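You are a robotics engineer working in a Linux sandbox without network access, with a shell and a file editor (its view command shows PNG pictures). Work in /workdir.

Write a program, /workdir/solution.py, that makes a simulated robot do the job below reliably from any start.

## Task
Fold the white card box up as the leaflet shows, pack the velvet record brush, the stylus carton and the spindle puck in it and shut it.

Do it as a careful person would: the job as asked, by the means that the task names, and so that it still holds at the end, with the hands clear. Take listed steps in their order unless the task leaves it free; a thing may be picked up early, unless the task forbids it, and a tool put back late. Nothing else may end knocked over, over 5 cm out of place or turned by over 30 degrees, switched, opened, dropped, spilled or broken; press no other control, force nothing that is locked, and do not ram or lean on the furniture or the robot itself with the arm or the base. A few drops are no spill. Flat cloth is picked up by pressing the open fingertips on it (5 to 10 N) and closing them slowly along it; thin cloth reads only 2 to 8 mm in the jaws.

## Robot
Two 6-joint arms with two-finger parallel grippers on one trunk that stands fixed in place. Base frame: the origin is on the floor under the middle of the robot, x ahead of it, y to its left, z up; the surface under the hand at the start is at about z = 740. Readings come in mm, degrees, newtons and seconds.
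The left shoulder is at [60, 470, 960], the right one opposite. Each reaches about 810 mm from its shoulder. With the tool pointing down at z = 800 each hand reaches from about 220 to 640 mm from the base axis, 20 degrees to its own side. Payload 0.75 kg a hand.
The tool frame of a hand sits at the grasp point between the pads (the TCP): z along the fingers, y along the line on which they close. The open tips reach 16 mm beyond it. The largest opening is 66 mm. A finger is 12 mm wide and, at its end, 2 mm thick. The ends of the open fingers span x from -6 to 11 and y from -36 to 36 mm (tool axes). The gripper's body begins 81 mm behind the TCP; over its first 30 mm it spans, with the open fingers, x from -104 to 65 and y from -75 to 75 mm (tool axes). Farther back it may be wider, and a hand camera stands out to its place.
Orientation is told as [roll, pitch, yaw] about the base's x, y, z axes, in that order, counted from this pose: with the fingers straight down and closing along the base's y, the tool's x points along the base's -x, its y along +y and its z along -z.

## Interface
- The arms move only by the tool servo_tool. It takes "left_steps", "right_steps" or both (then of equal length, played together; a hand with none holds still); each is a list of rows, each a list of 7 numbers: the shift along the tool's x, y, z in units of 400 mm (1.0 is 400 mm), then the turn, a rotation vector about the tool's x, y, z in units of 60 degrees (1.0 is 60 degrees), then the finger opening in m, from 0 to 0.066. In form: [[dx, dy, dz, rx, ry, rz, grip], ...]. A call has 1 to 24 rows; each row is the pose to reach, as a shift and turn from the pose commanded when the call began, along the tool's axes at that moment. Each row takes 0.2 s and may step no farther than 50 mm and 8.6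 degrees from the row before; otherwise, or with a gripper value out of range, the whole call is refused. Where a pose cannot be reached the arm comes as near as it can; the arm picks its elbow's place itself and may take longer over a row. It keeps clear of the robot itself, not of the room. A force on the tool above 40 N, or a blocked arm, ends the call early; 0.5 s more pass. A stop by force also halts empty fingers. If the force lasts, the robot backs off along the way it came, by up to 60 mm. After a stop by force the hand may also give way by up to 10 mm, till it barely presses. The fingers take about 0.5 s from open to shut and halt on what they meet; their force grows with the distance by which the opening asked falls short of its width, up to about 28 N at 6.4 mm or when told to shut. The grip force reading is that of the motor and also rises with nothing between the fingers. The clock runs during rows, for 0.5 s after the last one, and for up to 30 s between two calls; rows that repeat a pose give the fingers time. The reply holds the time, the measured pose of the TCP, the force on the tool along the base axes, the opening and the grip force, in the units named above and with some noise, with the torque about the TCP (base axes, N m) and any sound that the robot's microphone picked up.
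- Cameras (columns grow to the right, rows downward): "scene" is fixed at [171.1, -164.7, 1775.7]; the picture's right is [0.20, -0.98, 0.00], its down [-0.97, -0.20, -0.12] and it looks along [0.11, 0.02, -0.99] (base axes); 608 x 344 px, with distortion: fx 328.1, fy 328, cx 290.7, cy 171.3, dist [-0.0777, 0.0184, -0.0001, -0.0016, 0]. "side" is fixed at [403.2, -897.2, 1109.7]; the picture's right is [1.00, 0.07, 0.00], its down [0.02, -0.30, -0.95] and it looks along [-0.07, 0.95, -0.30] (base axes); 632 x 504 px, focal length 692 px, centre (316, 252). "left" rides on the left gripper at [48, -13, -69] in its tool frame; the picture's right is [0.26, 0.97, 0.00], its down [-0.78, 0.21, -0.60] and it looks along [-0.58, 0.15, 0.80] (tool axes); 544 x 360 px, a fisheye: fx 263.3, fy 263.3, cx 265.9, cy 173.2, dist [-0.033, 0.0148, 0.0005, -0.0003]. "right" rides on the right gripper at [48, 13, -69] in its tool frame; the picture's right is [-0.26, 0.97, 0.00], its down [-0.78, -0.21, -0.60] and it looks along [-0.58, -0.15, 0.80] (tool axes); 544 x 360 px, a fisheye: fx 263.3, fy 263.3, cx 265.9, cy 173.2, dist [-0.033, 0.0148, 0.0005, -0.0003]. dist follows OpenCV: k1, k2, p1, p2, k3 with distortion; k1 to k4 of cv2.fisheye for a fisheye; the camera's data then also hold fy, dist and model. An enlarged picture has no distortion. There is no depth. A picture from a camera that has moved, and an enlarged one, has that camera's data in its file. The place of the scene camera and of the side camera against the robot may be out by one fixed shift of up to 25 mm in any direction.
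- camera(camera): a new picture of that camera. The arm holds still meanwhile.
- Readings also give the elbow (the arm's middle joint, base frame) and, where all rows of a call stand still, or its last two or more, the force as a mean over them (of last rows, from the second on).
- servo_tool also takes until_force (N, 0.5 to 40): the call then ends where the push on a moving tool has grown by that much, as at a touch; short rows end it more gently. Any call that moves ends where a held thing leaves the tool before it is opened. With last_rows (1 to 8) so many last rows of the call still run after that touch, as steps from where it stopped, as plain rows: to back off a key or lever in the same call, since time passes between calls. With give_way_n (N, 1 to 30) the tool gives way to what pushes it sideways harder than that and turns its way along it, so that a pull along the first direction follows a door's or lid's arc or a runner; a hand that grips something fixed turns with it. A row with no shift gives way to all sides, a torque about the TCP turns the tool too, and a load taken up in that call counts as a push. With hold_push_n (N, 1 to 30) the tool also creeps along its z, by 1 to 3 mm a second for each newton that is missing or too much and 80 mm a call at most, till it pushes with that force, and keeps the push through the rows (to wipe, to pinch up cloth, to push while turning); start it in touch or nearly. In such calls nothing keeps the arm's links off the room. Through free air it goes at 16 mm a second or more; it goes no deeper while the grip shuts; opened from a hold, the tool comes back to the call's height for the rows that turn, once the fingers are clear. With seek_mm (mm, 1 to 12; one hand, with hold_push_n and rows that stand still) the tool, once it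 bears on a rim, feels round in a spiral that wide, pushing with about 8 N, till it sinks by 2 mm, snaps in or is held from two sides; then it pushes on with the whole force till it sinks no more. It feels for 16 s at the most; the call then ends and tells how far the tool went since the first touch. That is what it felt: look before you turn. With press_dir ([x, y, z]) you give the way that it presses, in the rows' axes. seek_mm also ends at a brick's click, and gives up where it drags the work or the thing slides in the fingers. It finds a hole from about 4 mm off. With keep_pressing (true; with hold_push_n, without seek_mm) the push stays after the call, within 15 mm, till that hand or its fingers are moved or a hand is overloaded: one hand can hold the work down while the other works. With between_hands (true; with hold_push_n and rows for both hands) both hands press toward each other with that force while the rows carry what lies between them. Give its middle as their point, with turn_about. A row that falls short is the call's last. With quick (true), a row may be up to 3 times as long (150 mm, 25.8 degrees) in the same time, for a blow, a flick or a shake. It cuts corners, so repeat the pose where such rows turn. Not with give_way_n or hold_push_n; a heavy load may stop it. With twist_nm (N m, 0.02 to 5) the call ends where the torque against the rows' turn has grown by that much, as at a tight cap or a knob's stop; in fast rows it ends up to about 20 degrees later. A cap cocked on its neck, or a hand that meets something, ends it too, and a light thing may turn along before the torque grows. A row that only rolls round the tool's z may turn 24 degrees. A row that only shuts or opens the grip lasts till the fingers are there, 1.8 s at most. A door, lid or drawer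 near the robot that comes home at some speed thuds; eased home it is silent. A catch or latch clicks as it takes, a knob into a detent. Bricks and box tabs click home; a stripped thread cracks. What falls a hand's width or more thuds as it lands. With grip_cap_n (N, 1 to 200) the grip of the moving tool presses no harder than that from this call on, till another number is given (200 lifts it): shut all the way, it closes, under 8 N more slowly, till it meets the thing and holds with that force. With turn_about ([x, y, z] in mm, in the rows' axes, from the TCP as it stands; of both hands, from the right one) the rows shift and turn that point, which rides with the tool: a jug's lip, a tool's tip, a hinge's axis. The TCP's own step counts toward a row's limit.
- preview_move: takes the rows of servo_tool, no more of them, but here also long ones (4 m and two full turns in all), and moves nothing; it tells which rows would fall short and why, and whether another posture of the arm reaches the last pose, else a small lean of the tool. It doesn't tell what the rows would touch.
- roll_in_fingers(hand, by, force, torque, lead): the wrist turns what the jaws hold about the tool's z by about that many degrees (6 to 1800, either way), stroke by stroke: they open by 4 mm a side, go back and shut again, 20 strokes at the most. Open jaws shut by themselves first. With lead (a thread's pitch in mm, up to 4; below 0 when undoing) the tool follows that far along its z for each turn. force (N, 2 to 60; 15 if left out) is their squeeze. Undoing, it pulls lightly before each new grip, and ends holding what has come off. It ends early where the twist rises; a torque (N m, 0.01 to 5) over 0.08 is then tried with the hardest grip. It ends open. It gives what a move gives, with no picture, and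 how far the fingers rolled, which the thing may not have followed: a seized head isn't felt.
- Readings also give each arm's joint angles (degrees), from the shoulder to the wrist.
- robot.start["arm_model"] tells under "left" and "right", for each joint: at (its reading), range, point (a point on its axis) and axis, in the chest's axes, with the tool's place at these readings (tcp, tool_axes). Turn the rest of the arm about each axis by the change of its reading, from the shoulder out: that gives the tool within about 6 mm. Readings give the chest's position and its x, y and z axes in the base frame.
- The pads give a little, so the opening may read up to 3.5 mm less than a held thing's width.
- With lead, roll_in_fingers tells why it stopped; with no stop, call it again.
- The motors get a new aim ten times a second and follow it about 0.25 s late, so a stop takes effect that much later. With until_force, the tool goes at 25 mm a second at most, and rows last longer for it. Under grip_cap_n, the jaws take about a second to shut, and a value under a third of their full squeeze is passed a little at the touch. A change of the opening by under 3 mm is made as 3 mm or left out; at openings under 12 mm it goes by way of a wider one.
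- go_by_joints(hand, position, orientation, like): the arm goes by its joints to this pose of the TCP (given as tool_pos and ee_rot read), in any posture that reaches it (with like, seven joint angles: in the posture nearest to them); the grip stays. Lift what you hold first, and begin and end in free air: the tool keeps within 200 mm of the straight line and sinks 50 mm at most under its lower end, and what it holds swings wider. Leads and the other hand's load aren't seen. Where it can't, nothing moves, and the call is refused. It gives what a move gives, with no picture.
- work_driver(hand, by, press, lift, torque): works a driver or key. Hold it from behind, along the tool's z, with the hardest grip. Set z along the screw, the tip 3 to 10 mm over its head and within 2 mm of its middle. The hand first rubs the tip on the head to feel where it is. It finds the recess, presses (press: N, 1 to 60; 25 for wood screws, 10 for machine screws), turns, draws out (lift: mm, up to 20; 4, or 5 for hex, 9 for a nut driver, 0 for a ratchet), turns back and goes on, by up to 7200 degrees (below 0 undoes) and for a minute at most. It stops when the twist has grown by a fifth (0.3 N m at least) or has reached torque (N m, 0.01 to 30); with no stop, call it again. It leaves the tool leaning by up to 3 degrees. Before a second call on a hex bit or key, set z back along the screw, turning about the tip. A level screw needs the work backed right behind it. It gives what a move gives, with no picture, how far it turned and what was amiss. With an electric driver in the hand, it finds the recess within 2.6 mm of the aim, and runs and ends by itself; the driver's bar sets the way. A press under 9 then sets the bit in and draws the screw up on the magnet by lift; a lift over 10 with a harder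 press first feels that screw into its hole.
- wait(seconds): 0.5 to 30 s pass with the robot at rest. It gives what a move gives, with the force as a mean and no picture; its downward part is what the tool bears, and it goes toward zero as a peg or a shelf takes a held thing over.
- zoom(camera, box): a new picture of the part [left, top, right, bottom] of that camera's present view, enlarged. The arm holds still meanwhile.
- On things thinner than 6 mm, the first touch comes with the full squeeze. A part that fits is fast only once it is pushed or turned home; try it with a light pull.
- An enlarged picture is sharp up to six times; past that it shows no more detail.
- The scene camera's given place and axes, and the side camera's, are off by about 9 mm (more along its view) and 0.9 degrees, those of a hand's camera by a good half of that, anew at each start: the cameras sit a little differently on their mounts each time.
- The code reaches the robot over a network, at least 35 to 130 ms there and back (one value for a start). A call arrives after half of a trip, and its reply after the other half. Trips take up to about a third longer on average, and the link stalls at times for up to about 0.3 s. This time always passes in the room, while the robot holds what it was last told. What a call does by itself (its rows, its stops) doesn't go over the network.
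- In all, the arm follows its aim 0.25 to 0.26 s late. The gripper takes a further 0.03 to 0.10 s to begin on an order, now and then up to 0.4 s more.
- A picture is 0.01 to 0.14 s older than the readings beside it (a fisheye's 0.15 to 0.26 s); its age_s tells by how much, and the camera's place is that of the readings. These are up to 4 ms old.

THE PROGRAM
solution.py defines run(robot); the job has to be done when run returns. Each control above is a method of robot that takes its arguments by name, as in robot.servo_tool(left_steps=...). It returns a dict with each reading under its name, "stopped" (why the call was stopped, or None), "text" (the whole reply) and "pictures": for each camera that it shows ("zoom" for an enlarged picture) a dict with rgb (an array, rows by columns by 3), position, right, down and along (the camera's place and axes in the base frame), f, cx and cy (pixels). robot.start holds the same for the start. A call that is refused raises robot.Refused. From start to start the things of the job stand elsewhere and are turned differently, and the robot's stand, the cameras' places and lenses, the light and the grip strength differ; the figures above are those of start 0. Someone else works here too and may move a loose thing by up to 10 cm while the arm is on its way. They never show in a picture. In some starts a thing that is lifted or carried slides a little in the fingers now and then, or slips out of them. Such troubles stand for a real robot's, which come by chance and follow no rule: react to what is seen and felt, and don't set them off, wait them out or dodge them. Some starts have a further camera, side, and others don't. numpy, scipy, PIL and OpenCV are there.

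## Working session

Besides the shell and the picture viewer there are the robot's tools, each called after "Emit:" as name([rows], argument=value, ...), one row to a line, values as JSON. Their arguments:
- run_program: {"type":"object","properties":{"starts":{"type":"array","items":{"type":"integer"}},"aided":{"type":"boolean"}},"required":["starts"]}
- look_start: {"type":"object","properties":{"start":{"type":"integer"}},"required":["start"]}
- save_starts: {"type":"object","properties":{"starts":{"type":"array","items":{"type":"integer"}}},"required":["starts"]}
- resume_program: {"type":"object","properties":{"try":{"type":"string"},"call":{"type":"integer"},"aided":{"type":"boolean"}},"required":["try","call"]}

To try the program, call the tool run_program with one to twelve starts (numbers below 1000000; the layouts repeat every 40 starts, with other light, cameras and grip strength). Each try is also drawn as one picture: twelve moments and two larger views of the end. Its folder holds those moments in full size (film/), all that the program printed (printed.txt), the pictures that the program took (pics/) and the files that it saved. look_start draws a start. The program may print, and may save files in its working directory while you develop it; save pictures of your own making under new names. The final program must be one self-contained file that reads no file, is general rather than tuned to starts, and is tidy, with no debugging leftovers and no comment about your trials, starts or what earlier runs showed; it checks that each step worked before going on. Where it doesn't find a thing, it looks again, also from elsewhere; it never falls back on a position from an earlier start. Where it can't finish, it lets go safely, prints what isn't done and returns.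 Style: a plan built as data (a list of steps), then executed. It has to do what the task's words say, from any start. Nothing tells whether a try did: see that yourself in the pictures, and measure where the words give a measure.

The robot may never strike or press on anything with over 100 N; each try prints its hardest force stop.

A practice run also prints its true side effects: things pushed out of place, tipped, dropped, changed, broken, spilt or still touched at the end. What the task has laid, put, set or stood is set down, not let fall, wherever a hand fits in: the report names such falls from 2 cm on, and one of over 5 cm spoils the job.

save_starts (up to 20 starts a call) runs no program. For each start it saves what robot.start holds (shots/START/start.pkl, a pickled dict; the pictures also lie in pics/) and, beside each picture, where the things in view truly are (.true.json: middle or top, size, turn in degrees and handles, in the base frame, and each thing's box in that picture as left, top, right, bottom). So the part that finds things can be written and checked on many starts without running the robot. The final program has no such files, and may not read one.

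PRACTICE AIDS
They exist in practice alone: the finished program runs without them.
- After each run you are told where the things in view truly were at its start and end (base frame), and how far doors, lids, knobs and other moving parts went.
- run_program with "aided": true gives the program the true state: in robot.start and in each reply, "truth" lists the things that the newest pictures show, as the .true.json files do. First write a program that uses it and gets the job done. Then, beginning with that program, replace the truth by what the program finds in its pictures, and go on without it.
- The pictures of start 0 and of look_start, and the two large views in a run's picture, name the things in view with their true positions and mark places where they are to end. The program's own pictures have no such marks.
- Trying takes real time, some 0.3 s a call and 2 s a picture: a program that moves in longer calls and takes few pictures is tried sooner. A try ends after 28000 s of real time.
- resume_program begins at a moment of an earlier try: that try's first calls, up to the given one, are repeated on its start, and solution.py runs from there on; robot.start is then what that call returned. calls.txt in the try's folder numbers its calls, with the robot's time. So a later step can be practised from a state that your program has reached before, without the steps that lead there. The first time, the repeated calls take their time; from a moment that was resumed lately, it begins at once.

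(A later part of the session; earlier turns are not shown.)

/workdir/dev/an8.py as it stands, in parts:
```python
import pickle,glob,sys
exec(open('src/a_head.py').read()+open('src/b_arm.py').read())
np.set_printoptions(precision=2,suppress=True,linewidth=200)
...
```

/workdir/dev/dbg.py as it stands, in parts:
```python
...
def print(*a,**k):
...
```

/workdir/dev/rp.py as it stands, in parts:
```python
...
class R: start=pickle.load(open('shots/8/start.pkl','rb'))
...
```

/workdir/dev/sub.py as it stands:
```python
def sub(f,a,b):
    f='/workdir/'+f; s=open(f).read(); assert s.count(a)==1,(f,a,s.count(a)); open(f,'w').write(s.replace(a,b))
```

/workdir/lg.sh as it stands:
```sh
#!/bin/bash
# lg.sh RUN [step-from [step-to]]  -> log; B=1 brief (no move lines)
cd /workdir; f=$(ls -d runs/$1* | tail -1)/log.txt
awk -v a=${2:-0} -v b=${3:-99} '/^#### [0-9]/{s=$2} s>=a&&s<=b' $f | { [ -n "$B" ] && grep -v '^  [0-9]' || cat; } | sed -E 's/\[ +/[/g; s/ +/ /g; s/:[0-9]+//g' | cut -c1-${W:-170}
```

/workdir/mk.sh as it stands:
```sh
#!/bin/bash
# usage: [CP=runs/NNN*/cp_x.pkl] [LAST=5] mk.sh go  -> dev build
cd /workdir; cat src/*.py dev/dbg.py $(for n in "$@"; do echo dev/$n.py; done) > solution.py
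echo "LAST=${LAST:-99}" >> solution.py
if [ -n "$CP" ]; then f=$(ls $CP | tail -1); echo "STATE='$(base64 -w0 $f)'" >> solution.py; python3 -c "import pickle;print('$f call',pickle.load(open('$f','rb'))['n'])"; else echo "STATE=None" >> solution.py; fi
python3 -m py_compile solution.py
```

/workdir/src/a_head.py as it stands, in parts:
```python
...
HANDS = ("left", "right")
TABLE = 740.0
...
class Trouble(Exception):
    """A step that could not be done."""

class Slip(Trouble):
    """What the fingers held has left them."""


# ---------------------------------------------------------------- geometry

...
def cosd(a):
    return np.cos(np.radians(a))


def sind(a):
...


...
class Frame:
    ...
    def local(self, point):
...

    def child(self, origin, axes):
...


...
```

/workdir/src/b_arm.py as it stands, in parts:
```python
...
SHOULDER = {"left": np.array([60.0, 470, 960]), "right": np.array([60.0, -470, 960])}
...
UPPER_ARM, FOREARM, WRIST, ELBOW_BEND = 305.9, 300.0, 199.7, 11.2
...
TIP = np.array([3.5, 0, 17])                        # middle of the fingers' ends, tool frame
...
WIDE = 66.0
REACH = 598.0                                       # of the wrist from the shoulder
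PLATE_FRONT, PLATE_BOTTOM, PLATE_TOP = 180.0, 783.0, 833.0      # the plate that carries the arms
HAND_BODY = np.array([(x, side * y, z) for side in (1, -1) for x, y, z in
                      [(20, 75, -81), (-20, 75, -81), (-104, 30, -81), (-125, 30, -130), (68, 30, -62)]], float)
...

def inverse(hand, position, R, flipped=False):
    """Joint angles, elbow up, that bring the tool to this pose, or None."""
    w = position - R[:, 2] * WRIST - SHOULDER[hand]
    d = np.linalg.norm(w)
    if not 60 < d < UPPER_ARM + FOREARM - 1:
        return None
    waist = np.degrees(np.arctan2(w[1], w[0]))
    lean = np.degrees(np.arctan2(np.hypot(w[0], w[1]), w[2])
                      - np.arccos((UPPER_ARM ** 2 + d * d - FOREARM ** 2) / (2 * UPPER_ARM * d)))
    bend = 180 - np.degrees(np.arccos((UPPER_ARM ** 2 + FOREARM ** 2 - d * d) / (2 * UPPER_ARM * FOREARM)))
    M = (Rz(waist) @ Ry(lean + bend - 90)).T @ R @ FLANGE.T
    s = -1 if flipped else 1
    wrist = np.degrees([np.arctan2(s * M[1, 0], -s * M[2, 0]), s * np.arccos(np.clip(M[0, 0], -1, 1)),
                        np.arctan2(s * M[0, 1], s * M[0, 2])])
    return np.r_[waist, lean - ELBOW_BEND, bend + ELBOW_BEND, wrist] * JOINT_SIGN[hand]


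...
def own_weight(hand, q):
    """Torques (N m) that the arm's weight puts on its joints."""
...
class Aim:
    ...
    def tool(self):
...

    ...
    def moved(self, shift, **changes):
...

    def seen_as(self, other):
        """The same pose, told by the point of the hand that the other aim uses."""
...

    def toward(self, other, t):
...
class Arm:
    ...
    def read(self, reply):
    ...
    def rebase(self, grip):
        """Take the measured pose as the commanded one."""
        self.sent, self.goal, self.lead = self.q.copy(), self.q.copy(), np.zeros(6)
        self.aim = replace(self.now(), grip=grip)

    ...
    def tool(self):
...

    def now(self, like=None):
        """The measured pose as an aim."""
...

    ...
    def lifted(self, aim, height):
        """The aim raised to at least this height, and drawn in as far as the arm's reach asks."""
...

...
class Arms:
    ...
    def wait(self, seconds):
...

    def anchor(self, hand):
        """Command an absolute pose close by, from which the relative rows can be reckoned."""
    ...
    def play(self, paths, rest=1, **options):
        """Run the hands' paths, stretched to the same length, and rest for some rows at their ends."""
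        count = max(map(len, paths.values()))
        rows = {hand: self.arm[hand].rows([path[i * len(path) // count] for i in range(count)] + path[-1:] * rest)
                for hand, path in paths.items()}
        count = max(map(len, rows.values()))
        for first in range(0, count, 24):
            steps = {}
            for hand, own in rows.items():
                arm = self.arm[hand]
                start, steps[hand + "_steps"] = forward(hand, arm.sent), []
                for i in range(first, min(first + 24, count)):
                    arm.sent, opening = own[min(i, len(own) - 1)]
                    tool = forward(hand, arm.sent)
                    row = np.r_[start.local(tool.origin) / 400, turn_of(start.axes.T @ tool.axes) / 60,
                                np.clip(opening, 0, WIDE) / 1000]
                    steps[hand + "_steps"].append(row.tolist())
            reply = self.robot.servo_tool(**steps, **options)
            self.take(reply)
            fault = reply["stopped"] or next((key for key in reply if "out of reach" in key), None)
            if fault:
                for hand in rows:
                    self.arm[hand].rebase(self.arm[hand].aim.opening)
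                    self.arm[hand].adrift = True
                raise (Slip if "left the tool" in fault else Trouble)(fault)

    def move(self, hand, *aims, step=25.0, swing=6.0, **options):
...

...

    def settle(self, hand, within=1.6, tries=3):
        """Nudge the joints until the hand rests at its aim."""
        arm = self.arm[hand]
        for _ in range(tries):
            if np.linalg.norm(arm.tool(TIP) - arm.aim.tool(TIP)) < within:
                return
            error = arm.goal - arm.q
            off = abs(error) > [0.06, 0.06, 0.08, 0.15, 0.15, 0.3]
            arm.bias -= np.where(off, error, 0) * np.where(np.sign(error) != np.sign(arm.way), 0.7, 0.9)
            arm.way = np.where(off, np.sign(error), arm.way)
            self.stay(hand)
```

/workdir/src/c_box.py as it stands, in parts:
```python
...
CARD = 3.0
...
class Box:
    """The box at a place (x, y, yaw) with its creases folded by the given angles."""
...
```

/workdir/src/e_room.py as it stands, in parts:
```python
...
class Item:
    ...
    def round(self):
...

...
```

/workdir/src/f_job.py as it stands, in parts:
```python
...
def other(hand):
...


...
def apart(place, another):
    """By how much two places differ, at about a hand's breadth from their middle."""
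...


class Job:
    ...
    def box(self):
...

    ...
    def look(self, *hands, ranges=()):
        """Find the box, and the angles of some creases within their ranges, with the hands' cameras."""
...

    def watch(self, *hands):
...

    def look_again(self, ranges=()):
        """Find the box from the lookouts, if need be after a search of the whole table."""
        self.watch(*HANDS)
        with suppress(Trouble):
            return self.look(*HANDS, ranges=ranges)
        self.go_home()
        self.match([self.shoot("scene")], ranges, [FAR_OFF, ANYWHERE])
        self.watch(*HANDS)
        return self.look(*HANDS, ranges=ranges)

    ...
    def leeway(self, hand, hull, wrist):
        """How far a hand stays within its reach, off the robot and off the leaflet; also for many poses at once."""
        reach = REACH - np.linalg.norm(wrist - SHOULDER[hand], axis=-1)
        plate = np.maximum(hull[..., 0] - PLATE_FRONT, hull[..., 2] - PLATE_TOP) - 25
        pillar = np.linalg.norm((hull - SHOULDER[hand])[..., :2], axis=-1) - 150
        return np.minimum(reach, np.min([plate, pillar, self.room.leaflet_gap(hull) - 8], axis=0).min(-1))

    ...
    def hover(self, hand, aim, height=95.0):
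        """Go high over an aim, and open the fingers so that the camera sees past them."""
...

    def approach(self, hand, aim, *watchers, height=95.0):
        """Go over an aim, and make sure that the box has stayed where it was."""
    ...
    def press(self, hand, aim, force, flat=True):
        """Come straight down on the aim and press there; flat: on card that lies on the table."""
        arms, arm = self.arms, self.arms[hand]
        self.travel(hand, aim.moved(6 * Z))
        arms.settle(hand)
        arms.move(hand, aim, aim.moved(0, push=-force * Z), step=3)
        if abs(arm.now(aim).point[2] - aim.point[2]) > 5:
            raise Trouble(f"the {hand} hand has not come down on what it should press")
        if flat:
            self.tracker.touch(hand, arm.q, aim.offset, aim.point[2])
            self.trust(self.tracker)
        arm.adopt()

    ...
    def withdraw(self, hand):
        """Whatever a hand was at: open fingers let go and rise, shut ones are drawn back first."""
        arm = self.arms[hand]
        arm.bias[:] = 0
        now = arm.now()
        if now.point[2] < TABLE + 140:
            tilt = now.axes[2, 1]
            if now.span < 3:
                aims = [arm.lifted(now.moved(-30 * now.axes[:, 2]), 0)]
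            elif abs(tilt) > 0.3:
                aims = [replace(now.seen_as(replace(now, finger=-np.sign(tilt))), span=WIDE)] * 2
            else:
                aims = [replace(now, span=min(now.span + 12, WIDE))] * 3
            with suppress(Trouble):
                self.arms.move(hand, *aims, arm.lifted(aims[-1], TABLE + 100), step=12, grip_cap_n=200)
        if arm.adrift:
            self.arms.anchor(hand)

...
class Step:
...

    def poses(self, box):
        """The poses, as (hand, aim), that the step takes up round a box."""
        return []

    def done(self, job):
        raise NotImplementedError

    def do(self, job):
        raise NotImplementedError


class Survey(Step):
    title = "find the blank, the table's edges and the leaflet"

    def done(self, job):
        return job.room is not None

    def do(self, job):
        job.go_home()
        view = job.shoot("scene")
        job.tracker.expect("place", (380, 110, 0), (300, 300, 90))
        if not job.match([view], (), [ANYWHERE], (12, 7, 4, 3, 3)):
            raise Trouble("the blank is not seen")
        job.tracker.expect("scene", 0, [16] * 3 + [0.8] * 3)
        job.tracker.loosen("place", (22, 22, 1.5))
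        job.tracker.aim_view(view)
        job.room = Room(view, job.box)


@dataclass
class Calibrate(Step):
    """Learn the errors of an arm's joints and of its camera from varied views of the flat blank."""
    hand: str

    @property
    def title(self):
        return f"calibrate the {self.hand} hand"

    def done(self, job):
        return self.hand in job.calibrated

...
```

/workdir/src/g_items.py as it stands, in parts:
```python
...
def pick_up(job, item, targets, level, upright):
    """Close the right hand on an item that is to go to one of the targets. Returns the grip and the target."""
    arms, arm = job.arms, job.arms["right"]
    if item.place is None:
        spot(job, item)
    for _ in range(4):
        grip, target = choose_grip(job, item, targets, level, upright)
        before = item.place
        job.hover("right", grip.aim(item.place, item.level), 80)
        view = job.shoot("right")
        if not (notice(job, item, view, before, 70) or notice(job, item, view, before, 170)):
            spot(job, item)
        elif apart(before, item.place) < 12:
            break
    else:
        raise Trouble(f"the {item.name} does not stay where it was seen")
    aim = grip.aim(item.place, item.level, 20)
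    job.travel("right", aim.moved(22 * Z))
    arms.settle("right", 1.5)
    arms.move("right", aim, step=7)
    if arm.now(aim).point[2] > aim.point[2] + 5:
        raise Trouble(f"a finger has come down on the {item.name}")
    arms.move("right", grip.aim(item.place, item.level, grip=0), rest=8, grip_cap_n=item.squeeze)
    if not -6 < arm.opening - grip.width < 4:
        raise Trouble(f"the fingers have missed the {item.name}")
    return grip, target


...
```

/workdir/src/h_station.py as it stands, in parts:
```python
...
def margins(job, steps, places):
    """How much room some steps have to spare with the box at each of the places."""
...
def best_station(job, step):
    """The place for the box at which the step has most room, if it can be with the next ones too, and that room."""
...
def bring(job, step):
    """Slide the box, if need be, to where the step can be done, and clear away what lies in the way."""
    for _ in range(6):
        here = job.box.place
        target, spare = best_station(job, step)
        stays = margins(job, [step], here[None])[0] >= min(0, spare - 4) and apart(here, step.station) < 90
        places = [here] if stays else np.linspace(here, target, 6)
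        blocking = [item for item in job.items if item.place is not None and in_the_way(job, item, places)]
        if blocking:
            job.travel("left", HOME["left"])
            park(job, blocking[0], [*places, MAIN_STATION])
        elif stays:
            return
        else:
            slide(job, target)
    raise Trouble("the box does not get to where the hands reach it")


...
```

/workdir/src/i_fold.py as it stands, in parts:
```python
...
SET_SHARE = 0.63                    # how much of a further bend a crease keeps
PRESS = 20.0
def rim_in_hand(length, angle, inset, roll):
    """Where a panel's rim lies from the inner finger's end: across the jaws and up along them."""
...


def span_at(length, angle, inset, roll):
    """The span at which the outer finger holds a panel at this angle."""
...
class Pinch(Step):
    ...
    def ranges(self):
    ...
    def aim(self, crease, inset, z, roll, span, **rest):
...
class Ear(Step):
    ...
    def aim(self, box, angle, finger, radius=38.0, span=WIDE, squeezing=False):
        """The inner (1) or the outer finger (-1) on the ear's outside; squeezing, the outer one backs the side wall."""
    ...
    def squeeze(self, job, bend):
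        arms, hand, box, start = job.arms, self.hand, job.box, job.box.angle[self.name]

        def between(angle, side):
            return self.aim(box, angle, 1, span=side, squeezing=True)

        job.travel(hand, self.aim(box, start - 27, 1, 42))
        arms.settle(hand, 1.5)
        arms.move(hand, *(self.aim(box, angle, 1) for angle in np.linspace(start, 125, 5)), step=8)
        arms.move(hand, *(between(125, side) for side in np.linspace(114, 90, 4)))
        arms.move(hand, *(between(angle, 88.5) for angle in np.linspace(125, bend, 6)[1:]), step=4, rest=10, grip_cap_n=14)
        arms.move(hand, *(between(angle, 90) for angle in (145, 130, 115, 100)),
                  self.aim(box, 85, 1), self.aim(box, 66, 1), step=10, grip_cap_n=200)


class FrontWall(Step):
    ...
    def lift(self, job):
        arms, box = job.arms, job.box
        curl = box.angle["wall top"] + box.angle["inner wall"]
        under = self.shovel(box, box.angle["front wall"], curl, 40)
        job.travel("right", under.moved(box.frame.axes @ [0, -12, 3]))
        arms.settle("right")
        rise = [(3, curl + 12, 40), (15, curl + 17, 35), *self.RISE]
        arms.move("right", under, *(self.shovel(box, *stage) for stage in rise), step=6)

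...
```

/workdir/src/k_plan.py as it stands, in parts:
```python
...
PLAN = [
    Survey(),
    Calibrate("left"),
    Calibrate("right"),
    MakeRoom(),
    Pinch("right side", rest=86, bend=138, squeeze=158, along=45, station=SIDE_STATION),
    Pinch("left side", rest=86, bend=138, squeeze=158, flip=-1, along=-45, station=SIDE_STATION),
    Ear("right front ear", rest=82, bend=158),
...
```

```bash
cd /workdir && cat > /tmp/e4.py <<'EOF'
import sys; sys.path.insert(0,'/workdir/dev')
from sub import sub
sub('src/a_head.py','''

class Slip(Trouble):
    """What the fingers held has left them."""
''','')
sub('src/b_arm.py','''raise (Slip if "left the tool" in fault else Trouble)(fault)''','raise Trouble(fault)')
sub('src/b_arm.py','''        """Take the measured pose as the commanded one."""
        self.sent, self.goal, self.lead = self.q.copy(), self.q.copy(), np.zeros(6)
''','''        """Take it that the arm has been told to stay where it is."""
        weight = own_weight(self.hand, self.q)
        self.goal = self.q.copy()
        self.lead, self.way, self.bias = np.zeros((3, 6))
        self.sent = self.q + self.slack(self.way, weight, weight)
''')
sub('src/b_arm.py','''    def settle(self, hand, within=1.6, tries=3):
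        """Nudge the joints until the hand rests at its aim."""
        arm = self.arm[hand]
        for _ in range(tries):
            if np.linalg.norm(arm.tool(TIP) - arm.aim.tool(TIP)) < within:
                return
''','''    def settle(self, hand):
        """Nudge the joints if the hand has come to rest well off its aim."""
        arm = self.arm[hand]
        for _ in range(2):
            if np.linalg.norm((arm.tool(TIP) - arm.aim.tool(TIP)) * [1, 1, 0.7]) < 2.5:
                return
''')
sub('src/b_arm.py','0.7, 0.9)','0.5, 0.8)')
sub('src/g_items.py','arms.settle("right", 1.5)','arms.settle("right")')
sub('src/i_fold.py','arms.settle(hand, 1.5)','arms.settle(hand)')
s=open('/workdir/src/f_job.py').read()
a=s.index('            tilt = now.axes[2, 1]'); b=s.index('            with suppress(Trouble):\n                self.arms.move(hand, *aims, arm.lifted')
s=s[:a]+'''            if now.span < 3:
                aims = [arm.lifted(now.moved(-30 * now.axes[:, 2]), 0)]
            else:
                lower = now.seen_as(replace(now, finger=-np.clip(10 * now.axes[2, 1], -1, 1)))
                aims = [replace(lower, span=min(now.span + 12, WIDE))] * 3
'''+s[b:]
open('/workdir/src/f_job.py','w').write(s)
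s=open('/workdir/src/i_fold.py').read()
a=s.index('    def poses(self, box):\n        crease, deepest'); b=s.index('@dataclass\nclass Curl')
s=s[:a]+'''    def poses(self, box):
        crease = box.crease(self.name)
        stages = [(4, 1.5, -2.7, WIDE), (4, 60, 0, WIDE), (4, 1.5, 30, WIDE)] + [(44, 1.5, 45, 16)] * (self.bend > 90)
        return [(self.hand, self.aim(crease, *stage)) for stage in stages]

    def done(self, job):
        return self.angle(job.box) >= self.rest

    def do(self, job):
        hand, more = self.hand, 0.0
        for _ in range(9):
            bring(job, self)
            job.watch(other(hand))
            job.approach(hand, self.aim(job.box.crease(self.name), min(self.inset, 20), 0, 0, WIDE), other(hand))
            squeezing, last = self.squeeze and self.angle(job.box) > 68, False
            try:
                if squeezing:
                    last = self.press_over(job, min(self.squeeze + more, self.squeeze + 6))
                else:
                    last = self.stroke(job, self.bend + more) and not self.squeeze
            except Trouble as trouble:
                print(f"A stroke on the {self.name} broke off: {trouble}")
            self.come_off(job)
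            job.look(*HANDS, ranges=self.ranges[:None if squeezing else 1])
            if self.done(job):
                return
            more += last * min((self.rest + 2 - self.angle(job.box)) / SET_SHARE, 8)

    def set_on(self, job, deepest, roll):
        """Set the open hand astride the panel and press. Returns the crease as the hand has found it, and the inset."""
        angle, crease = self.angle(job.box), Box(job.box.place).crease(self.name)
        inset = min(WIDE - self.length * cosd(angle) - CARD / 2 * sind(angle) - 4.3, deepest)
        job.press(self.hand, self.aim(crease, inset, CARD / 2, roll, WIDE), PRESS)
        u, along, z = crease.local(job.arms[self.hand].aim.point)
        return crease.child((0, along - self.along, z), np.eye(3)), -u

    def come_off(self, job):
        """Open the fingers and bring them upright before they rise: rolled, even open ones hold the card's corner."""
        arm = job.arms[self.hand]
        level = self.aim(Box(job.box.place).crease(self.name), 0, 0, 0, WIDE)
        held = replace(arm.aim.seen_as(level), grip=None)
        opening = [replace(held, span=span) for span in np.arange(held.span + 6, WIDE + 7, 6).clip(0, WIDE)]
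        eased, upright = replace(opening[-1], push=np.zeros(3)), replace(level, point=held.point + 7 * Z)
        job.arms.move(self.hand, *opening, eased, eased.toward(upright, 0.15).moved(3 * Z), upright, grip_cap_n=200)
        arm.bias[:] = 0
        job.hover(self.hand, upright)
        if arm.adrift:
            job.arms.anchor(self.hand)

    def stroke(self, job, goal):
        """Returns whether the stroke was to reach the goal."""
        arms, hand, length, start = job.arms, self.hand, self.length, self.angle(job.box)
        first, last, cap, short = (-2.7, 30, 10, 8) if start < 8 else (0, 45, 7, 5)
        crease, inset = self.set_on(job, self.inset, first)
        push, up = crease.axes @ [-2, 0, -PRESS], rim_in_hand(length, start, inset, first)[1]
        path = []
        for roll in np.linspace(first, last, int((last - first) / 2.9) + 1):
            angle = roll + np.degrees(np.arcsin(min((up + inset * sind(roll) + CARD / 2 * cosd(roll)) / length, 0.9999)))
            span = span_at(length, angle, inset, roll)
            path.append(self.aim(crease, inset, 1.2 * sind(roll), roll, span, grip=span - short,
                                 push=push - 0.7 * cap * sind(roll) * Z))
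            if angle > goal:
                break
        arms.move(hand, path[0], rest=3, grip_cap_n=cap)
        arms.move(hand, *path[1:], rest=3)
        if start > 30 and goal > angle and (goal < 125 or inset > 12):
            spans = np.linspace(span, span_at(length, goal, inset, roll), int(span / 5) + 2)[1:]
            arms.move(hand, *(self.aim(crease, inset, 1.2 * sind(roll), roll, s, grip=s - 4, push=push) for s in spans),
                      rest=13, grip_cap_n=16)
            angle = goal
        return angle >= goal

    def press_over(self, job, goal):
        """Lean the outer finger on the upright panel and squeeze it down."""
        arms, hand = job.arms, self.hand
        crease, inset = self.set_on(job, 44, 0)

        def rolled(span, inward=2, **rest):
            return self.aim(crease, inset, 1.2 * sind(45), 45, span, push=crease.axes @ [-inward, 0, -PRESS], **rest)

        half_way, end = (span_at(self.length, angle, inset, 45) for angle in (136, goal))
        arms.move(hand, rolled(WIDE), swing=4)
        arms.move(hand, *map(rolled, np.linspace(WIDE, half_way, 8)[1:]), rest=2)
        spans = end + 2 + (half_way - end - 2) * 0.75 ** np.arange(1, 12)
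        arms.move(hand, *(rolled(span, 3, grip=end) for span in spans), grip_cap_n=20)
        arms.wait(9)
        return True


'''+s[b:]
open('/workdir/src/i_fold.py','w').write(s)
EOF
python3 /tmp/e4.py; grep -n "start > 30" -B3 -A6 dev/sk.py | head -40
```

```text
(no output)
```

```bash
cd /workdir && cat > /tmp/e5.py <<'EOF'
import sys; sys.path.insert(0,'/workdir/dev')
from sub import sub
sub('src/i_fold.py','if start > 30 and goal > angle and (goal < 125 or inset > 12):','if inset > 19 and goal > max(angle, 125):')
sub('src/h_station.py','''        target, spare = best_station(job, step)
        stays = margins(job, [step], here[None])[0] >= min(0, spare - 4) and apart(here, step.station) < 90
''','''        spare = margins(job, [step], here[None])[0] if apart(here, step.station) < 90 else -np.inf
        target, best = (here, spare) if spare >= 0 else best_station(job, step)
        stays = spare >= min(0, best - 4)
''')
EOF
python3 /tmp/e5.py; CP='runs/057_start8/cp_4.pkl' LAST=11 ./mk.sh go
```

```text
runs/057_start8/cp_4.pkl call 157
```

Emit:
resume_program(try="057_start8", call=157, aided=true)

```text
start 8: the program ran to its end; ended at 1023 s after 336 calls; force stops 0; side effects: none; picture: runs/058_start8/film.png
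truly, at the start (base frame, mm): white card box middle [343.0, 69.0, 741.0], turned 3.0 degrees; velvet record brush middle [423.0, -366.0, 750.0], turned -64.0 degrees; white card box inside top [342.0, 71.0, 743.0], turned 3.0 degrees; stylus carton middle [437.0, -241.0, 749.0], turned 93.0 degrees; spindle puck middle [465.0, -150.0, 748.0], turned 19.0 degrees; white card box back wall middle [336.0, 177.0, 741.0], turned to -0.0 degrees (shut 90.0, open 0.0); white card box left side middle [230.0, 62.0, 741.0], turned to -0.0 degrees (shut 90.0, open 0.0); white card box right side middle [456.0, 76.0, 741.0], turned to -0.0 degrees (shut 90.0, open 0.0); white card box front wall middle [349.0, -39.0, 741.0], turned to -0.0 degrees (shut 90.0, open 0.0); white card box left back ear middle [223.0, 170.0, 741.0], turned to 0.0 degrees (shut 90.0, open 0.0); white card box right back ear middle [449.0, 183.0, 741.0], turned to 0.0 degrees (shut 90.0, open 0.0); white card box wall top middle [351.0, -69.0, 741.0], turned to -0.0 degrees (shut 90.0, open 0.0); white card box left front ear middle [236.0, -45.0, 741.0], turned to -0.0 degrees (shut 90.0, open 0.0); white card box right front ear middle [462.0, -32.0, 741.0], turned to -0.0 degrees (shut 90.0, open 0.0); white card box inner wall middle [352.0, -98.0, 741.0], turned to -0.0 degrees (shut 90.0, open 0.0); white card box lid middle [330.0, 280.0, 741.0], turned to 0.0 degrees (shut 90.0, open 0.0)
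truly, at the end (base frame, mm): white card box middle [430.0, 49.0, 742.0], turned 9.0 degrees; velvet record brush middle [423.0, -366.0, 750.0], turned -64.0 degrees; white card box inside top [430.0, 51.0, 743.0], turned 9.0 degrees; stylus carton middle [306.0, -271.0, 749.0], turned 179.0 degrees; spindle puck middle [519.0, -271.0, 748.0], turned 17.0 degrees; white card box left side middle [340.0, 36.0, 768.0], turned to 79.6 degrees (shut 90.0, open 0.0); white card box left back ear middle [324.0, 142.0, 768.0], turned to -0.4 degrees (shut 90.0, open 0.0); white card box back wall middle [414.0, 156.0, 741.0], turned to -0.0 degrees (shut 90.0, open 0.0); white card box left front ear middle [356.0, -71.0, 768.0], turned to -0.4 degrees (shut 90.0, open 0.0); white card box right side middle [515.0, 62.0, 768.0], turned to 91.4 degrees (shut 90.0, open 0.0); white card box front wall middle [446.0, -58.0, 742.0], turned to 0.1 degrees (shut 90.0, open 0.0); white card box right back ear middle [515.0, 166.0, 768.0], turned to -32.5 degrees (shut 90.0, open 0.0); white card box inner wall middle [455.0, -116.0, 742.0], turned to -0.0 degrees (shut 90.0, open 0.0); white card box left lid wing middle [297.0, 246.0, 742.0], turned to 1.4 degrees (shut 90.0, open 0.0); white card box lid middle [398.0, 258.0, 741.0], turned to 0.0 degrees (shut 90.0, open 0.0); white card box wall top middle [451.0, -87.0, 742.0], turned to 0.1 degrees (shut 90.0, open 0.0)
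truly, parts that move: white card box back wall turns from 90 (shut) to 0 (open) degrees: -0 at the start, -0.1 to 0.1 on the way, -0 at the end; white card box left side turns from 90 (shut) to 0 (open) degrees: -0 at the start, -0 to 138.6 on the way, 79.6 at the end; white card box right side turns from 90 (shut) to 0 (open) degrees: -0 at the start, -0 to 157.3 on the way, 91.4 at the end; white card box front wall turns from 90 (shut) to 0 (open) degrees: -0 at the start, -0 to 0.2 on the way, 0.1 at the end; white card box left back ear turns from 90 (shut) to 0 (open) degrees: 0 at the start, -6.6 to 1.2 on the way, -0.4 at the end; white card box right back ear turns from 90 (shut) to 0 (open) degrees: 0 at the start, -67.2 to 0 on the way, -32.5 at the end; white card box wall top turns from 90 (shut) to 0 (open) degrees: -0 at the start, -0 to 0.1 on the way, 0.1 at the end; white card box left front ear turns from 90 (shut) to 0 (open) degrees: -0 at the start, -6.5 to 0.3 on the way, -0.4 at the end
```

```bash
cd /workdir && B=1 ./lg.sh 058_start8 5 | head -30; ./lg.sh 058_start8 5 | grep -A12 'press_over' | head -40
```

```text
#### 5 fold the left side call 157 t=0
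> slide [344.7 70.5 4.6] -> [420. 54. 9.]
* 163 look<slide l+r ok 142/146 at [345.1 70.3 4.8] d[4.1 0.3 0.8]
* 173 look<slide l+r ok 198/205 at [415.9 54.3 8.8] d[3.9 0.3 0.8]
* 178 look<approach l+r ok 509/530 at [415.5 54.7 8.7] d[3.5 0.7 0.7]
* 186 look<do l+r ok 522/546 at [415.6 54.2 8.7] d[3.6 1.2 0.7] LS=14(-0~1.1)
* 195 look<do l+r ok 474/505 at [420.7 55. 8.6] d[3.7 1. 0.6] LS=31(+0~0.7)
!! stopped stopped in row 18 (left hand): the held thing left the tool; the commanded pose is now the measured one
A stroke on the left side broke off: stopped in row 18 (left hand): the held thing left the tool; the commanded pose is now the measured one
* 205 look<do l+r ok 373/425 at [433.9 55.9 7.6] d[2.9 1.9 0.6] LS=46(+0~0.5)
> grip spindle puck 0 0 0 [528. -239. 0.] -> [525. -270. 0.] 0.0s
+ 209 pick_up<move_item r puck (array([528., -239., 0.]), np.float64(0.0), array([6., 0., -17.]))
+ 220 set_down<move_item r puck (array([524.5, -270.5, 0. ]), np.float64(0.0), array([5.5, 0.5, -17. ]))
> slide [433.9 55.9 7.6] -> [420. 54. 9.]
* 224 look<slide l+r ok 150/167 at [435.3 54.7 7.7] d[4.3 0.7 0.7]
* 235 look<slide l+r ok 199/201 at [420. 54.3 8.4] d[4. 0.3 0.4]
* 240 look<approach l+r ok 413/439 at [419.4 54.3 8.3] d[3.4 0.3 0.3]
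* 249 look<do l+r ok 401/441 at [420.2 53.7 7.7] d[3.2 0.7 0.7] LS=79(+1~0.4)
A stroke on the left side broke off: the left hand does not reach [373. 93. 744.]
* 257 look<do l+r ok 404/440 at [421.8 53.5 7.9] d[3.8 0.5 -0.1] LS=79(+1~0.4) LBE=0(-1~2.1) LFE=0(-0~0.5)
A stroke on the left side broke off: the left hand does not reach [374. 93. 744.]
* 265 look<do l+r ok 403/437 at [423.9 53.5 8. ] d[3.9 1.5 0. ] LS=79(+1~0.4) LBE=2(-2~2.1) LFE=-0(-0~0.5)
A stroke on the left side broke off: the left hand does not reach [377. 93. 744.]
* 273 look<do l+r ok 396/432 at [427.1 53.2 8.3] d[3.1 1.2 0.3] LS=79(+1~0.4) LBE=0(-1~1.8) LFE=0(-1~0.5)
A stroke on the left side broke off: the left hand does not reach [379. 93. 744.]
* 282 look<do l+r ok 393/430 at [429.1 52.7 8.5] d[3.1 0.7 0.5] LS=79(+1~0.4) LBE=1(-2~2.1) LFE=-0(-0~0.5)
A stroke on the left side broke off: the left hand does not reach [381. 92. 744.]
* 290 look<do l+r ok 395/427 at [431.4 52. 8.8] d[3.4 1. 0.8] LS=79(+1~0.4) LBE=2(-2~2.0) LFE=0(-1~0.5)
* 295 look<look_again l+r ok 569/621 at [431. 51.7 8.9] d[3. 0.7 0.9] LS=79(+0~0.4) LBE=1(-1~0.8) LFE=-0(-0~0.6)
* 299 look<approach l+r ok 388/431 at [431.5 52. 8.8] d[3.5 1. 0.8]
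 253 press_over<do l [-41.9 45.6 4.7] e [-0.1 -0.1 1. ] F [-9 9 18] o64.0/0.0 LS=96.8
A stroke on the left side broke off: the left hand does not reach [373. 93. 744.]
 254 come_off<do l [-42.8 44.3 11.6] e [-1. -1.5 0.8] F [6 -11 -5] o65.7/0.0 box=(418,53,742,8,0) LS=79.7
 255 travel<hover l [-75. 44.7 95.8] e [-0.2 -1. 0.8] F [-1 0 -5] o65.7/0.1 
* 257 look<do l+r ok 404/440 at [421.8 53.5 7.9] d[3.8 0.5 -0.1] LS=79(+1~0.4) LBE=0(-1~2.1) LFE=0(-0~0.5)
 258 travel<hover l [-99.1 44.8 94.5] e [0.5 -0.2 -0.5] F [6 -11 -3] o65.7/0.0 
 259 travel<press l [-41.7 44.4 10. ] e [0.9 -0.6 1. ] F [0 -3 4] o65.7/0.1 
 260 press<set_on l [-41.6 45.5 2.9] e [1. 0.5 -0.1] F [-2 1 22] o66.0/0.5 
 261 press_over<do l [-41.6 45.3 4.7] e [0. -0.2 1. ] F [-9 8 17] o64.0/0.2 LS=96.8
A stroke on the left side broke off: the left hand does not reach [374. 93. 744.]
 262 come_off<do l [-42.2 44.2 11.6] e [-0.6 -1.3 0.8] F [6 -10 -4] o65.7/0.1 box=(420,52,742,8,0) LS=79.7
 263 travel<hover l [-75.5 44.8 95.6] e [-0.9 -0.7 0.6] F [-1 0 -6] o65.7/0.1 
* 265 look<do l+r ok 403/437 at [423.9 53.5 8. ] d[3.9 1.5 0. ] LS=79(+1~0.4) LBE=2(-2~2.1) LFE=-0(-0~0.5)
 266 travel<hover l [-98.9 45.1 95.9] e [0.7 0.1 0.9] F [6 -11 -2] o65.7/0.1 
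 267 travel<press l [-40.4 44.6 9.3] e [2.2 -0.4 0.3] F [1 -2 4] o65.7/0.1 
 268 press<set_on l [-41. 46.1 3. ] e [1.6 1.1 -0. ] F [1 -5 21] o66.0/0.6 
 269 press_over<do l [-41.3 46.3 4.7] e [-0.3 0.2 0.9] F [-7 8 17] o64.0/0.0 LS=97.3
A stroke on the left side broke off: the left hand does not reach [377. 93. 744.]
 270 come_off<do l [-42.1 44.1 11.7] e [-1.1 -2. 0.9] F [6 -11 -5] o65.7/0.2 box=(424,52,742,8,0) LS=79.7
 271 travel<hover l [-75.1 45.7 95.5] e [-1.1 -0.4 0.5] F [0 -1 -6] o65.7/0.2 
* 273 look<do l+r ok 396/432 at [427.1 53.2 8.3] d[3.1 1.2 0.3] LS=79(+1~0.4) LBE=0(-1~1.8) LFE=0(-1~0.5)
 274 travel<watch r [-55.6 -263.9 153.3] e [0.4 0.8 3.3] F [5 3 -1] o65.7/0.0 
 275 travel<hover l [-99.4 45. 95.5] e [0.2 -0. 0.5] F [6 -11 -3] o65.7/0.0 
 276 travel<press l [-42. 46. 8.] e [0.6 1. -1. ] F [-2 4 3] o65.7/0.0 
 277 press<set_on l [-41.6 46.2 3. ] e [1. 1.2 0. ] F [4 -7 25] o65.7/0.1 
 278 press_over<do l [-41.6 46.1 4.7] e [0.1 -0.1 0.9] F [-6 6 17] o64.0/0.1 LS=96.7
A stroke on the left side broke off: the left hand does not reach [379. 93. 744.]
 279 come_off<do l [-42.2 45. 11.3] e [-0.6 -1.1 0.5] F [5 -8 -5] o65.7/0.1 box=(426,52,742,8,0) LS=79.7
 280 travel<hover l [-74.9 45.4 95.7] e [-0.3 -0.8 0.7] F [0 -1 -6] o65.7/0.1 
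* 282 look<do l+r ok 393/430 at [429.1 52.7 8.5] d[3.1 0.7 0.5] LS=79(+1~0.4) LBE=1(-2~2.1) LFE=-0(-0~0.5)
 283 travel<hover l [-99.1 45.4 94.6] e [0.5 0.4 -0.4] F [6 -12 -2] o65.7/0.0 
 284 travel<press l [-41.8 45.5 10.1] e [0.8 0.5 1.1] F [2 -3 3] o65.7/0.0 
 285 press<set_on l [-41.2 46.3 2.9] e [1.4 1.3 -0.1] F [-2 2 24] o65.7/0.0 
 286 press_over<do l [-41.5 46.1 4.5] e [-0.3 -0.2 0.8] F [-9 10 17] o64.0/0.0 LS=97.2
A stroke on the left side broke off: the left hand does not reach [381. 92. 744.]
 287 come_off<do l [-42.3 44.3 10.9] e [-1.1 -2. 0.2] F [7 -11 -5] o65.7/0.0 box=(428,51,742,8,0) LS=79.7
 288 travel<hover l [-74.8 45.2 94.3] e [-0.6 -1.1 -0.7] F [-1 0 -6] o65.7/0.0 
* 290 look<do l+r ok 395/427 at [431.4 52. 8.8] d[3.4 1. 0.8] LS=79(+1~0.4) LBE=2(-2~2.0) LFE=0(-1~0.5)
 291 withdraw<recover l [-75.5 45.7 102.1] e [1. -0.9 2.1] F [5 -7 -3] o65.7/0.1 
 292 travel<watch l [26.8 310.4 244.7] e [0.3 0.8 -0.3] F [9 -6 2] o65.7/0.0 
```

```bash
cd /workdir && cat > /tmp/t.py <<'EOF'
exec(open('dev/off.py').read())
st=PLAN[5]
for pl in [(420,54,8),(410,54,8),(405,70,3),(410,110,3),(420,110,9),(400,2,2),(410,2,2),(400,20,2)]:
  for i in (5,13):
    st=PLAN[i]; b=Box(pl); h,a=st.poses(b)[-1]
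    print(pl,st.name,np.linalg.norm(a.wrist-SHOULDER[h]).round(),inverse(h,a.tool.origin,a.axes))
EOF
python3 /tmp/t.py; python3 - <<'EOF'
import pickle
d=pickle.load(open('/workdir/shots/8/start.pkl','rb'))
for j in d['arm_model']['left']['joints'] if isinstance(d['arm_model']['left'],dict) and 'joints' in d['arm_model']['left'] else [d['arm_model']['left']]: print(j)
EOF
```

```text
(420, 54, 8) left side 586.0 [ 38.18  69.83  40.83  31.44 102.05 -46.34]
(420, 54, 8) left wing 476.0 [ 22.2   48.    87.7   20.9   85.45 -69.37]
(410, 54, 8) left side 578.0 [ 38.8   67.28  46.13  31.5   99.4  -47.31]
(410, 54, 8) left wing 467.0 [ 22.67  46.78  90.46  21.27  83.9  -69.62]
(405, 70, 3) left side 573.0 [ 38.26  65.87  49.09  28.32 100.58 -52.54]
(405, 70, 3) left wing 478.0 [ 21.02  48.27  87.11  16.75  87.16 -73.37]
(410, 110, 3) left side 553.0 [ 34.67  61.05  59.24  25.82  97.27 -57.87]
(410, 110, 3) left wing 470.0 [ 16.2   47.2   89.53  13.47  86.73 -76.95]
(420, 110, 9) left side 551.0 [ 33.5   60.6   60.21  28.65  94.91 -54.38]
(420, 110, 9) left wing 453.0 [ 15.62  45.11  94.3   17.26  83.18 -74.15]
(400, 2, 2) left side 616.0 None
(400, 2, 2) left wing 506.0 [ 28.5   52.38  77.97  21.03  90.37 -67.24]
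(410, 2, 2) left side 623.0 None
(410, 2, 2) left wing 515.0 [ 27.97  53.78  74.9   20.7   92.08 -67.03]
(400, 20, 2) left side 603.0 [ 42.39  79.05  21.86  32.06 111.24 -42.52]
(400, 20, 2) left wing 498.0 [ 26.67  51.11  80.77  19.83  89.42 -69.07]
{'at': [53.41, 24.12, 0.0, 67.72, 0.02, 88.99, 53.31], 'range': [[-175.0, 175.0], [-104.0, 70.0], [0.0, 0.0], [2.0, 178.0], [-175.0, 175.0], [-105.0, 126.0], [-175.0, 175.0]], 'point': [[60.0, 470.0, -48.0], [60.0, 470.0, 0.0], [60.0, 470.0, 0.0], [165.5, 327.9, 249.5], [284.6, 167.4, 243.0], [344.2, 87.2, 239.8], [343.3, 88.4, 135.1]], 'axis': [[0.0, 0.0, -1.0], [0.8029, 0.5961, 0.0], [0.0, 0.0, 0.0], [0.8029, 0.5961, 0.0], [-0.5958, 0.8025, 0.0322], [0.8029, 0.5961, -0.0003], [0.009, -0.0115, 0.9999]], 'slides': [False, False, False, False, False, False, False], 'tcp': [342.5, 89.5, 40.1], 'tool_axes': [[-1.0, 0.001, 0.0082], [0.001, 0.9999, 0.0115], [-0.0082, 0.0115, -0.9999]]}
```

```bash
cd /workdir && cat > /tmp/e6.py <<'EOF'
import sys; sys.path.insert(0,'/workdir/dev')
from sub import sub
sub('src/b_arm.py','''def inverse(hand, position, R, flipped=False):
    """Joint angles, elbow up, that bring the tool to this pose, or None."""
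    w = position - R[:, 2] * WRIST - SHOULDER[hand]
    d = np.linalg.norm(w)
    if not 60 < d < UPPER_ARM + FOREARM - 1:
        return None
    waist = np.degrees(np.arctan2(w[1], w[0]))
    lean = np.degrees(np.arctan2(np.hypot(w[0], w[1]), w[2])
                      - np.arccos((UPPER_ARM ** 2 + d * d - FOREARM ** 2) / (2 * UPPER_ARM * d)))
''','''def arm_lean(w):
    """How far the upper arm leans forward when the wrist lies at w from the shoulder."""
    d = np.linalg.norm(w, axis=-1)
    return np.degrees(np.arccos(w[..., 2] / d)
                      - np.arccos(np.minimum((UPPER_ARM ** 2 + d * d - FOREARM ** 2) / (2 * UPPER_ARM * d), 1)))


def inverse(hand, position, R, flipped=False):
    """Joint angles, elbow up, that bring the tool to this pose, or None."""
    w = position - R[:, 2] * WRIST - SHOULDER[hand]
    d = np.linalg.norm(w)
    if not 60 < d < UPPER_ARM + FOREARM - 1:
        return None
    waist, lean = np.degrees(np.arctan2(w[1], w[0])), arm_lean(w)
''')
sub('src/f_job.py','''        reach = REACH - np.linalg.norm(wrist - SHOULDER[hand], axis=-1)
''','''        out = wrist - SHOULDER[hand]
        reach = np.minimum(REACH - np.linalg.norm(out, axis=-1), 3 * (MOST_LEAN - arm_lean(out)))
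''')
sub('src/b_arm.py','''REACH = 598.0                                       # of the wrist from the shoulder
''','''REACH = 598.0                                       # of the wrist from the shoulder
MOST_LEAN = 75.5                                    # of the upper arm
''')
sub('src/i_fold.py','''        held = replace(arm.aim.seen_as(level), grip=None)
        opening = [replace(held, span=span) for span in np.arange(held.span + 6, WIDE + 7, 6).clip(0, WIDE)]
''','''        held = replace(arm.aim.seen_as(level), grip=None)
        if arm.adrift and held.point[2] < TABLE + 8:
            held = replace(held, push=-0.7 * PRESS * Z)
            job.arms.move(self.hand, held)
        opening = [replace(held, span=span) for span in np.arange(held.span + 6, WIDE + 7, 6).clip(0, WIDE)]
''')
sub('src/k_plan.py','along=-45','along=-58')
EOF
python3 /tmp/e6.py; cat dev/t5.py; ls shots/3 shots/3/pics
```

```text
exec(open('dev/off.py').read()); sys.path.insert(0,'dev'); from lay import layout
I=[]
for s in range(20):
    S=pickle.load(open(f'shots/{s}/start.pkl','rb')); v=View('scene',S['pictures']['scene']); L=layout(s); b=L['white card box']
    T=Tracker(); T.expect('place',[*b['centre'][:2],b['yaw']],(1,1,.5))
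    T.fit([v],(20,12,7,4,3,3)); T.aim_view(v); t=time.time(); room=Room(v,T.box); o=f'{s} near {room.near} right {room.right} '
    im=np.clip(room.chart.rgb[:,:,::-1],0,255).astype(np.uint8).copy(); im=(255*(im/255.)**.7).astype(np.uint8)
    im[abs(room.gap)<3.1]=(0,0,255); im[int((room.near-150)/3)]=(0,255,0); im[:,int((room.right+600)/3)]=(0,255,0)
    for it in make_items():
        p=it.find(v,(180,room.right),(720,250)); c=L[it.name]
        o+=f"{it.name[:4]} {None if p is None else np.r_[p[:2]-c['centre'][:2],wrap(p[2]-c['yaw'],180)].round()} "
        if p is not None: cv2.polylines(im,[((it.outline(p)[:,:2]-room.chart.low)/3)[:,::-1].astype(np.int32)],True,(255,0,0))
    print(o,round(time.time()-t,1),L.get('box leaflet',{}).get('tilt')); I.append(cv2.resize(im[::-1,::-1],None,fx=.92,fy=.92))
grid(I,5)
shots/3:
pics
start.pkl

shots/3/pics:
000_left.json
000_left.png
000_left.true.json
000_right.json
000_right.png
000_right.true.json
000_scene.json
000_scene.png
000_scene.true.json
000_side.json
000_side.png
000_side.true.json
```

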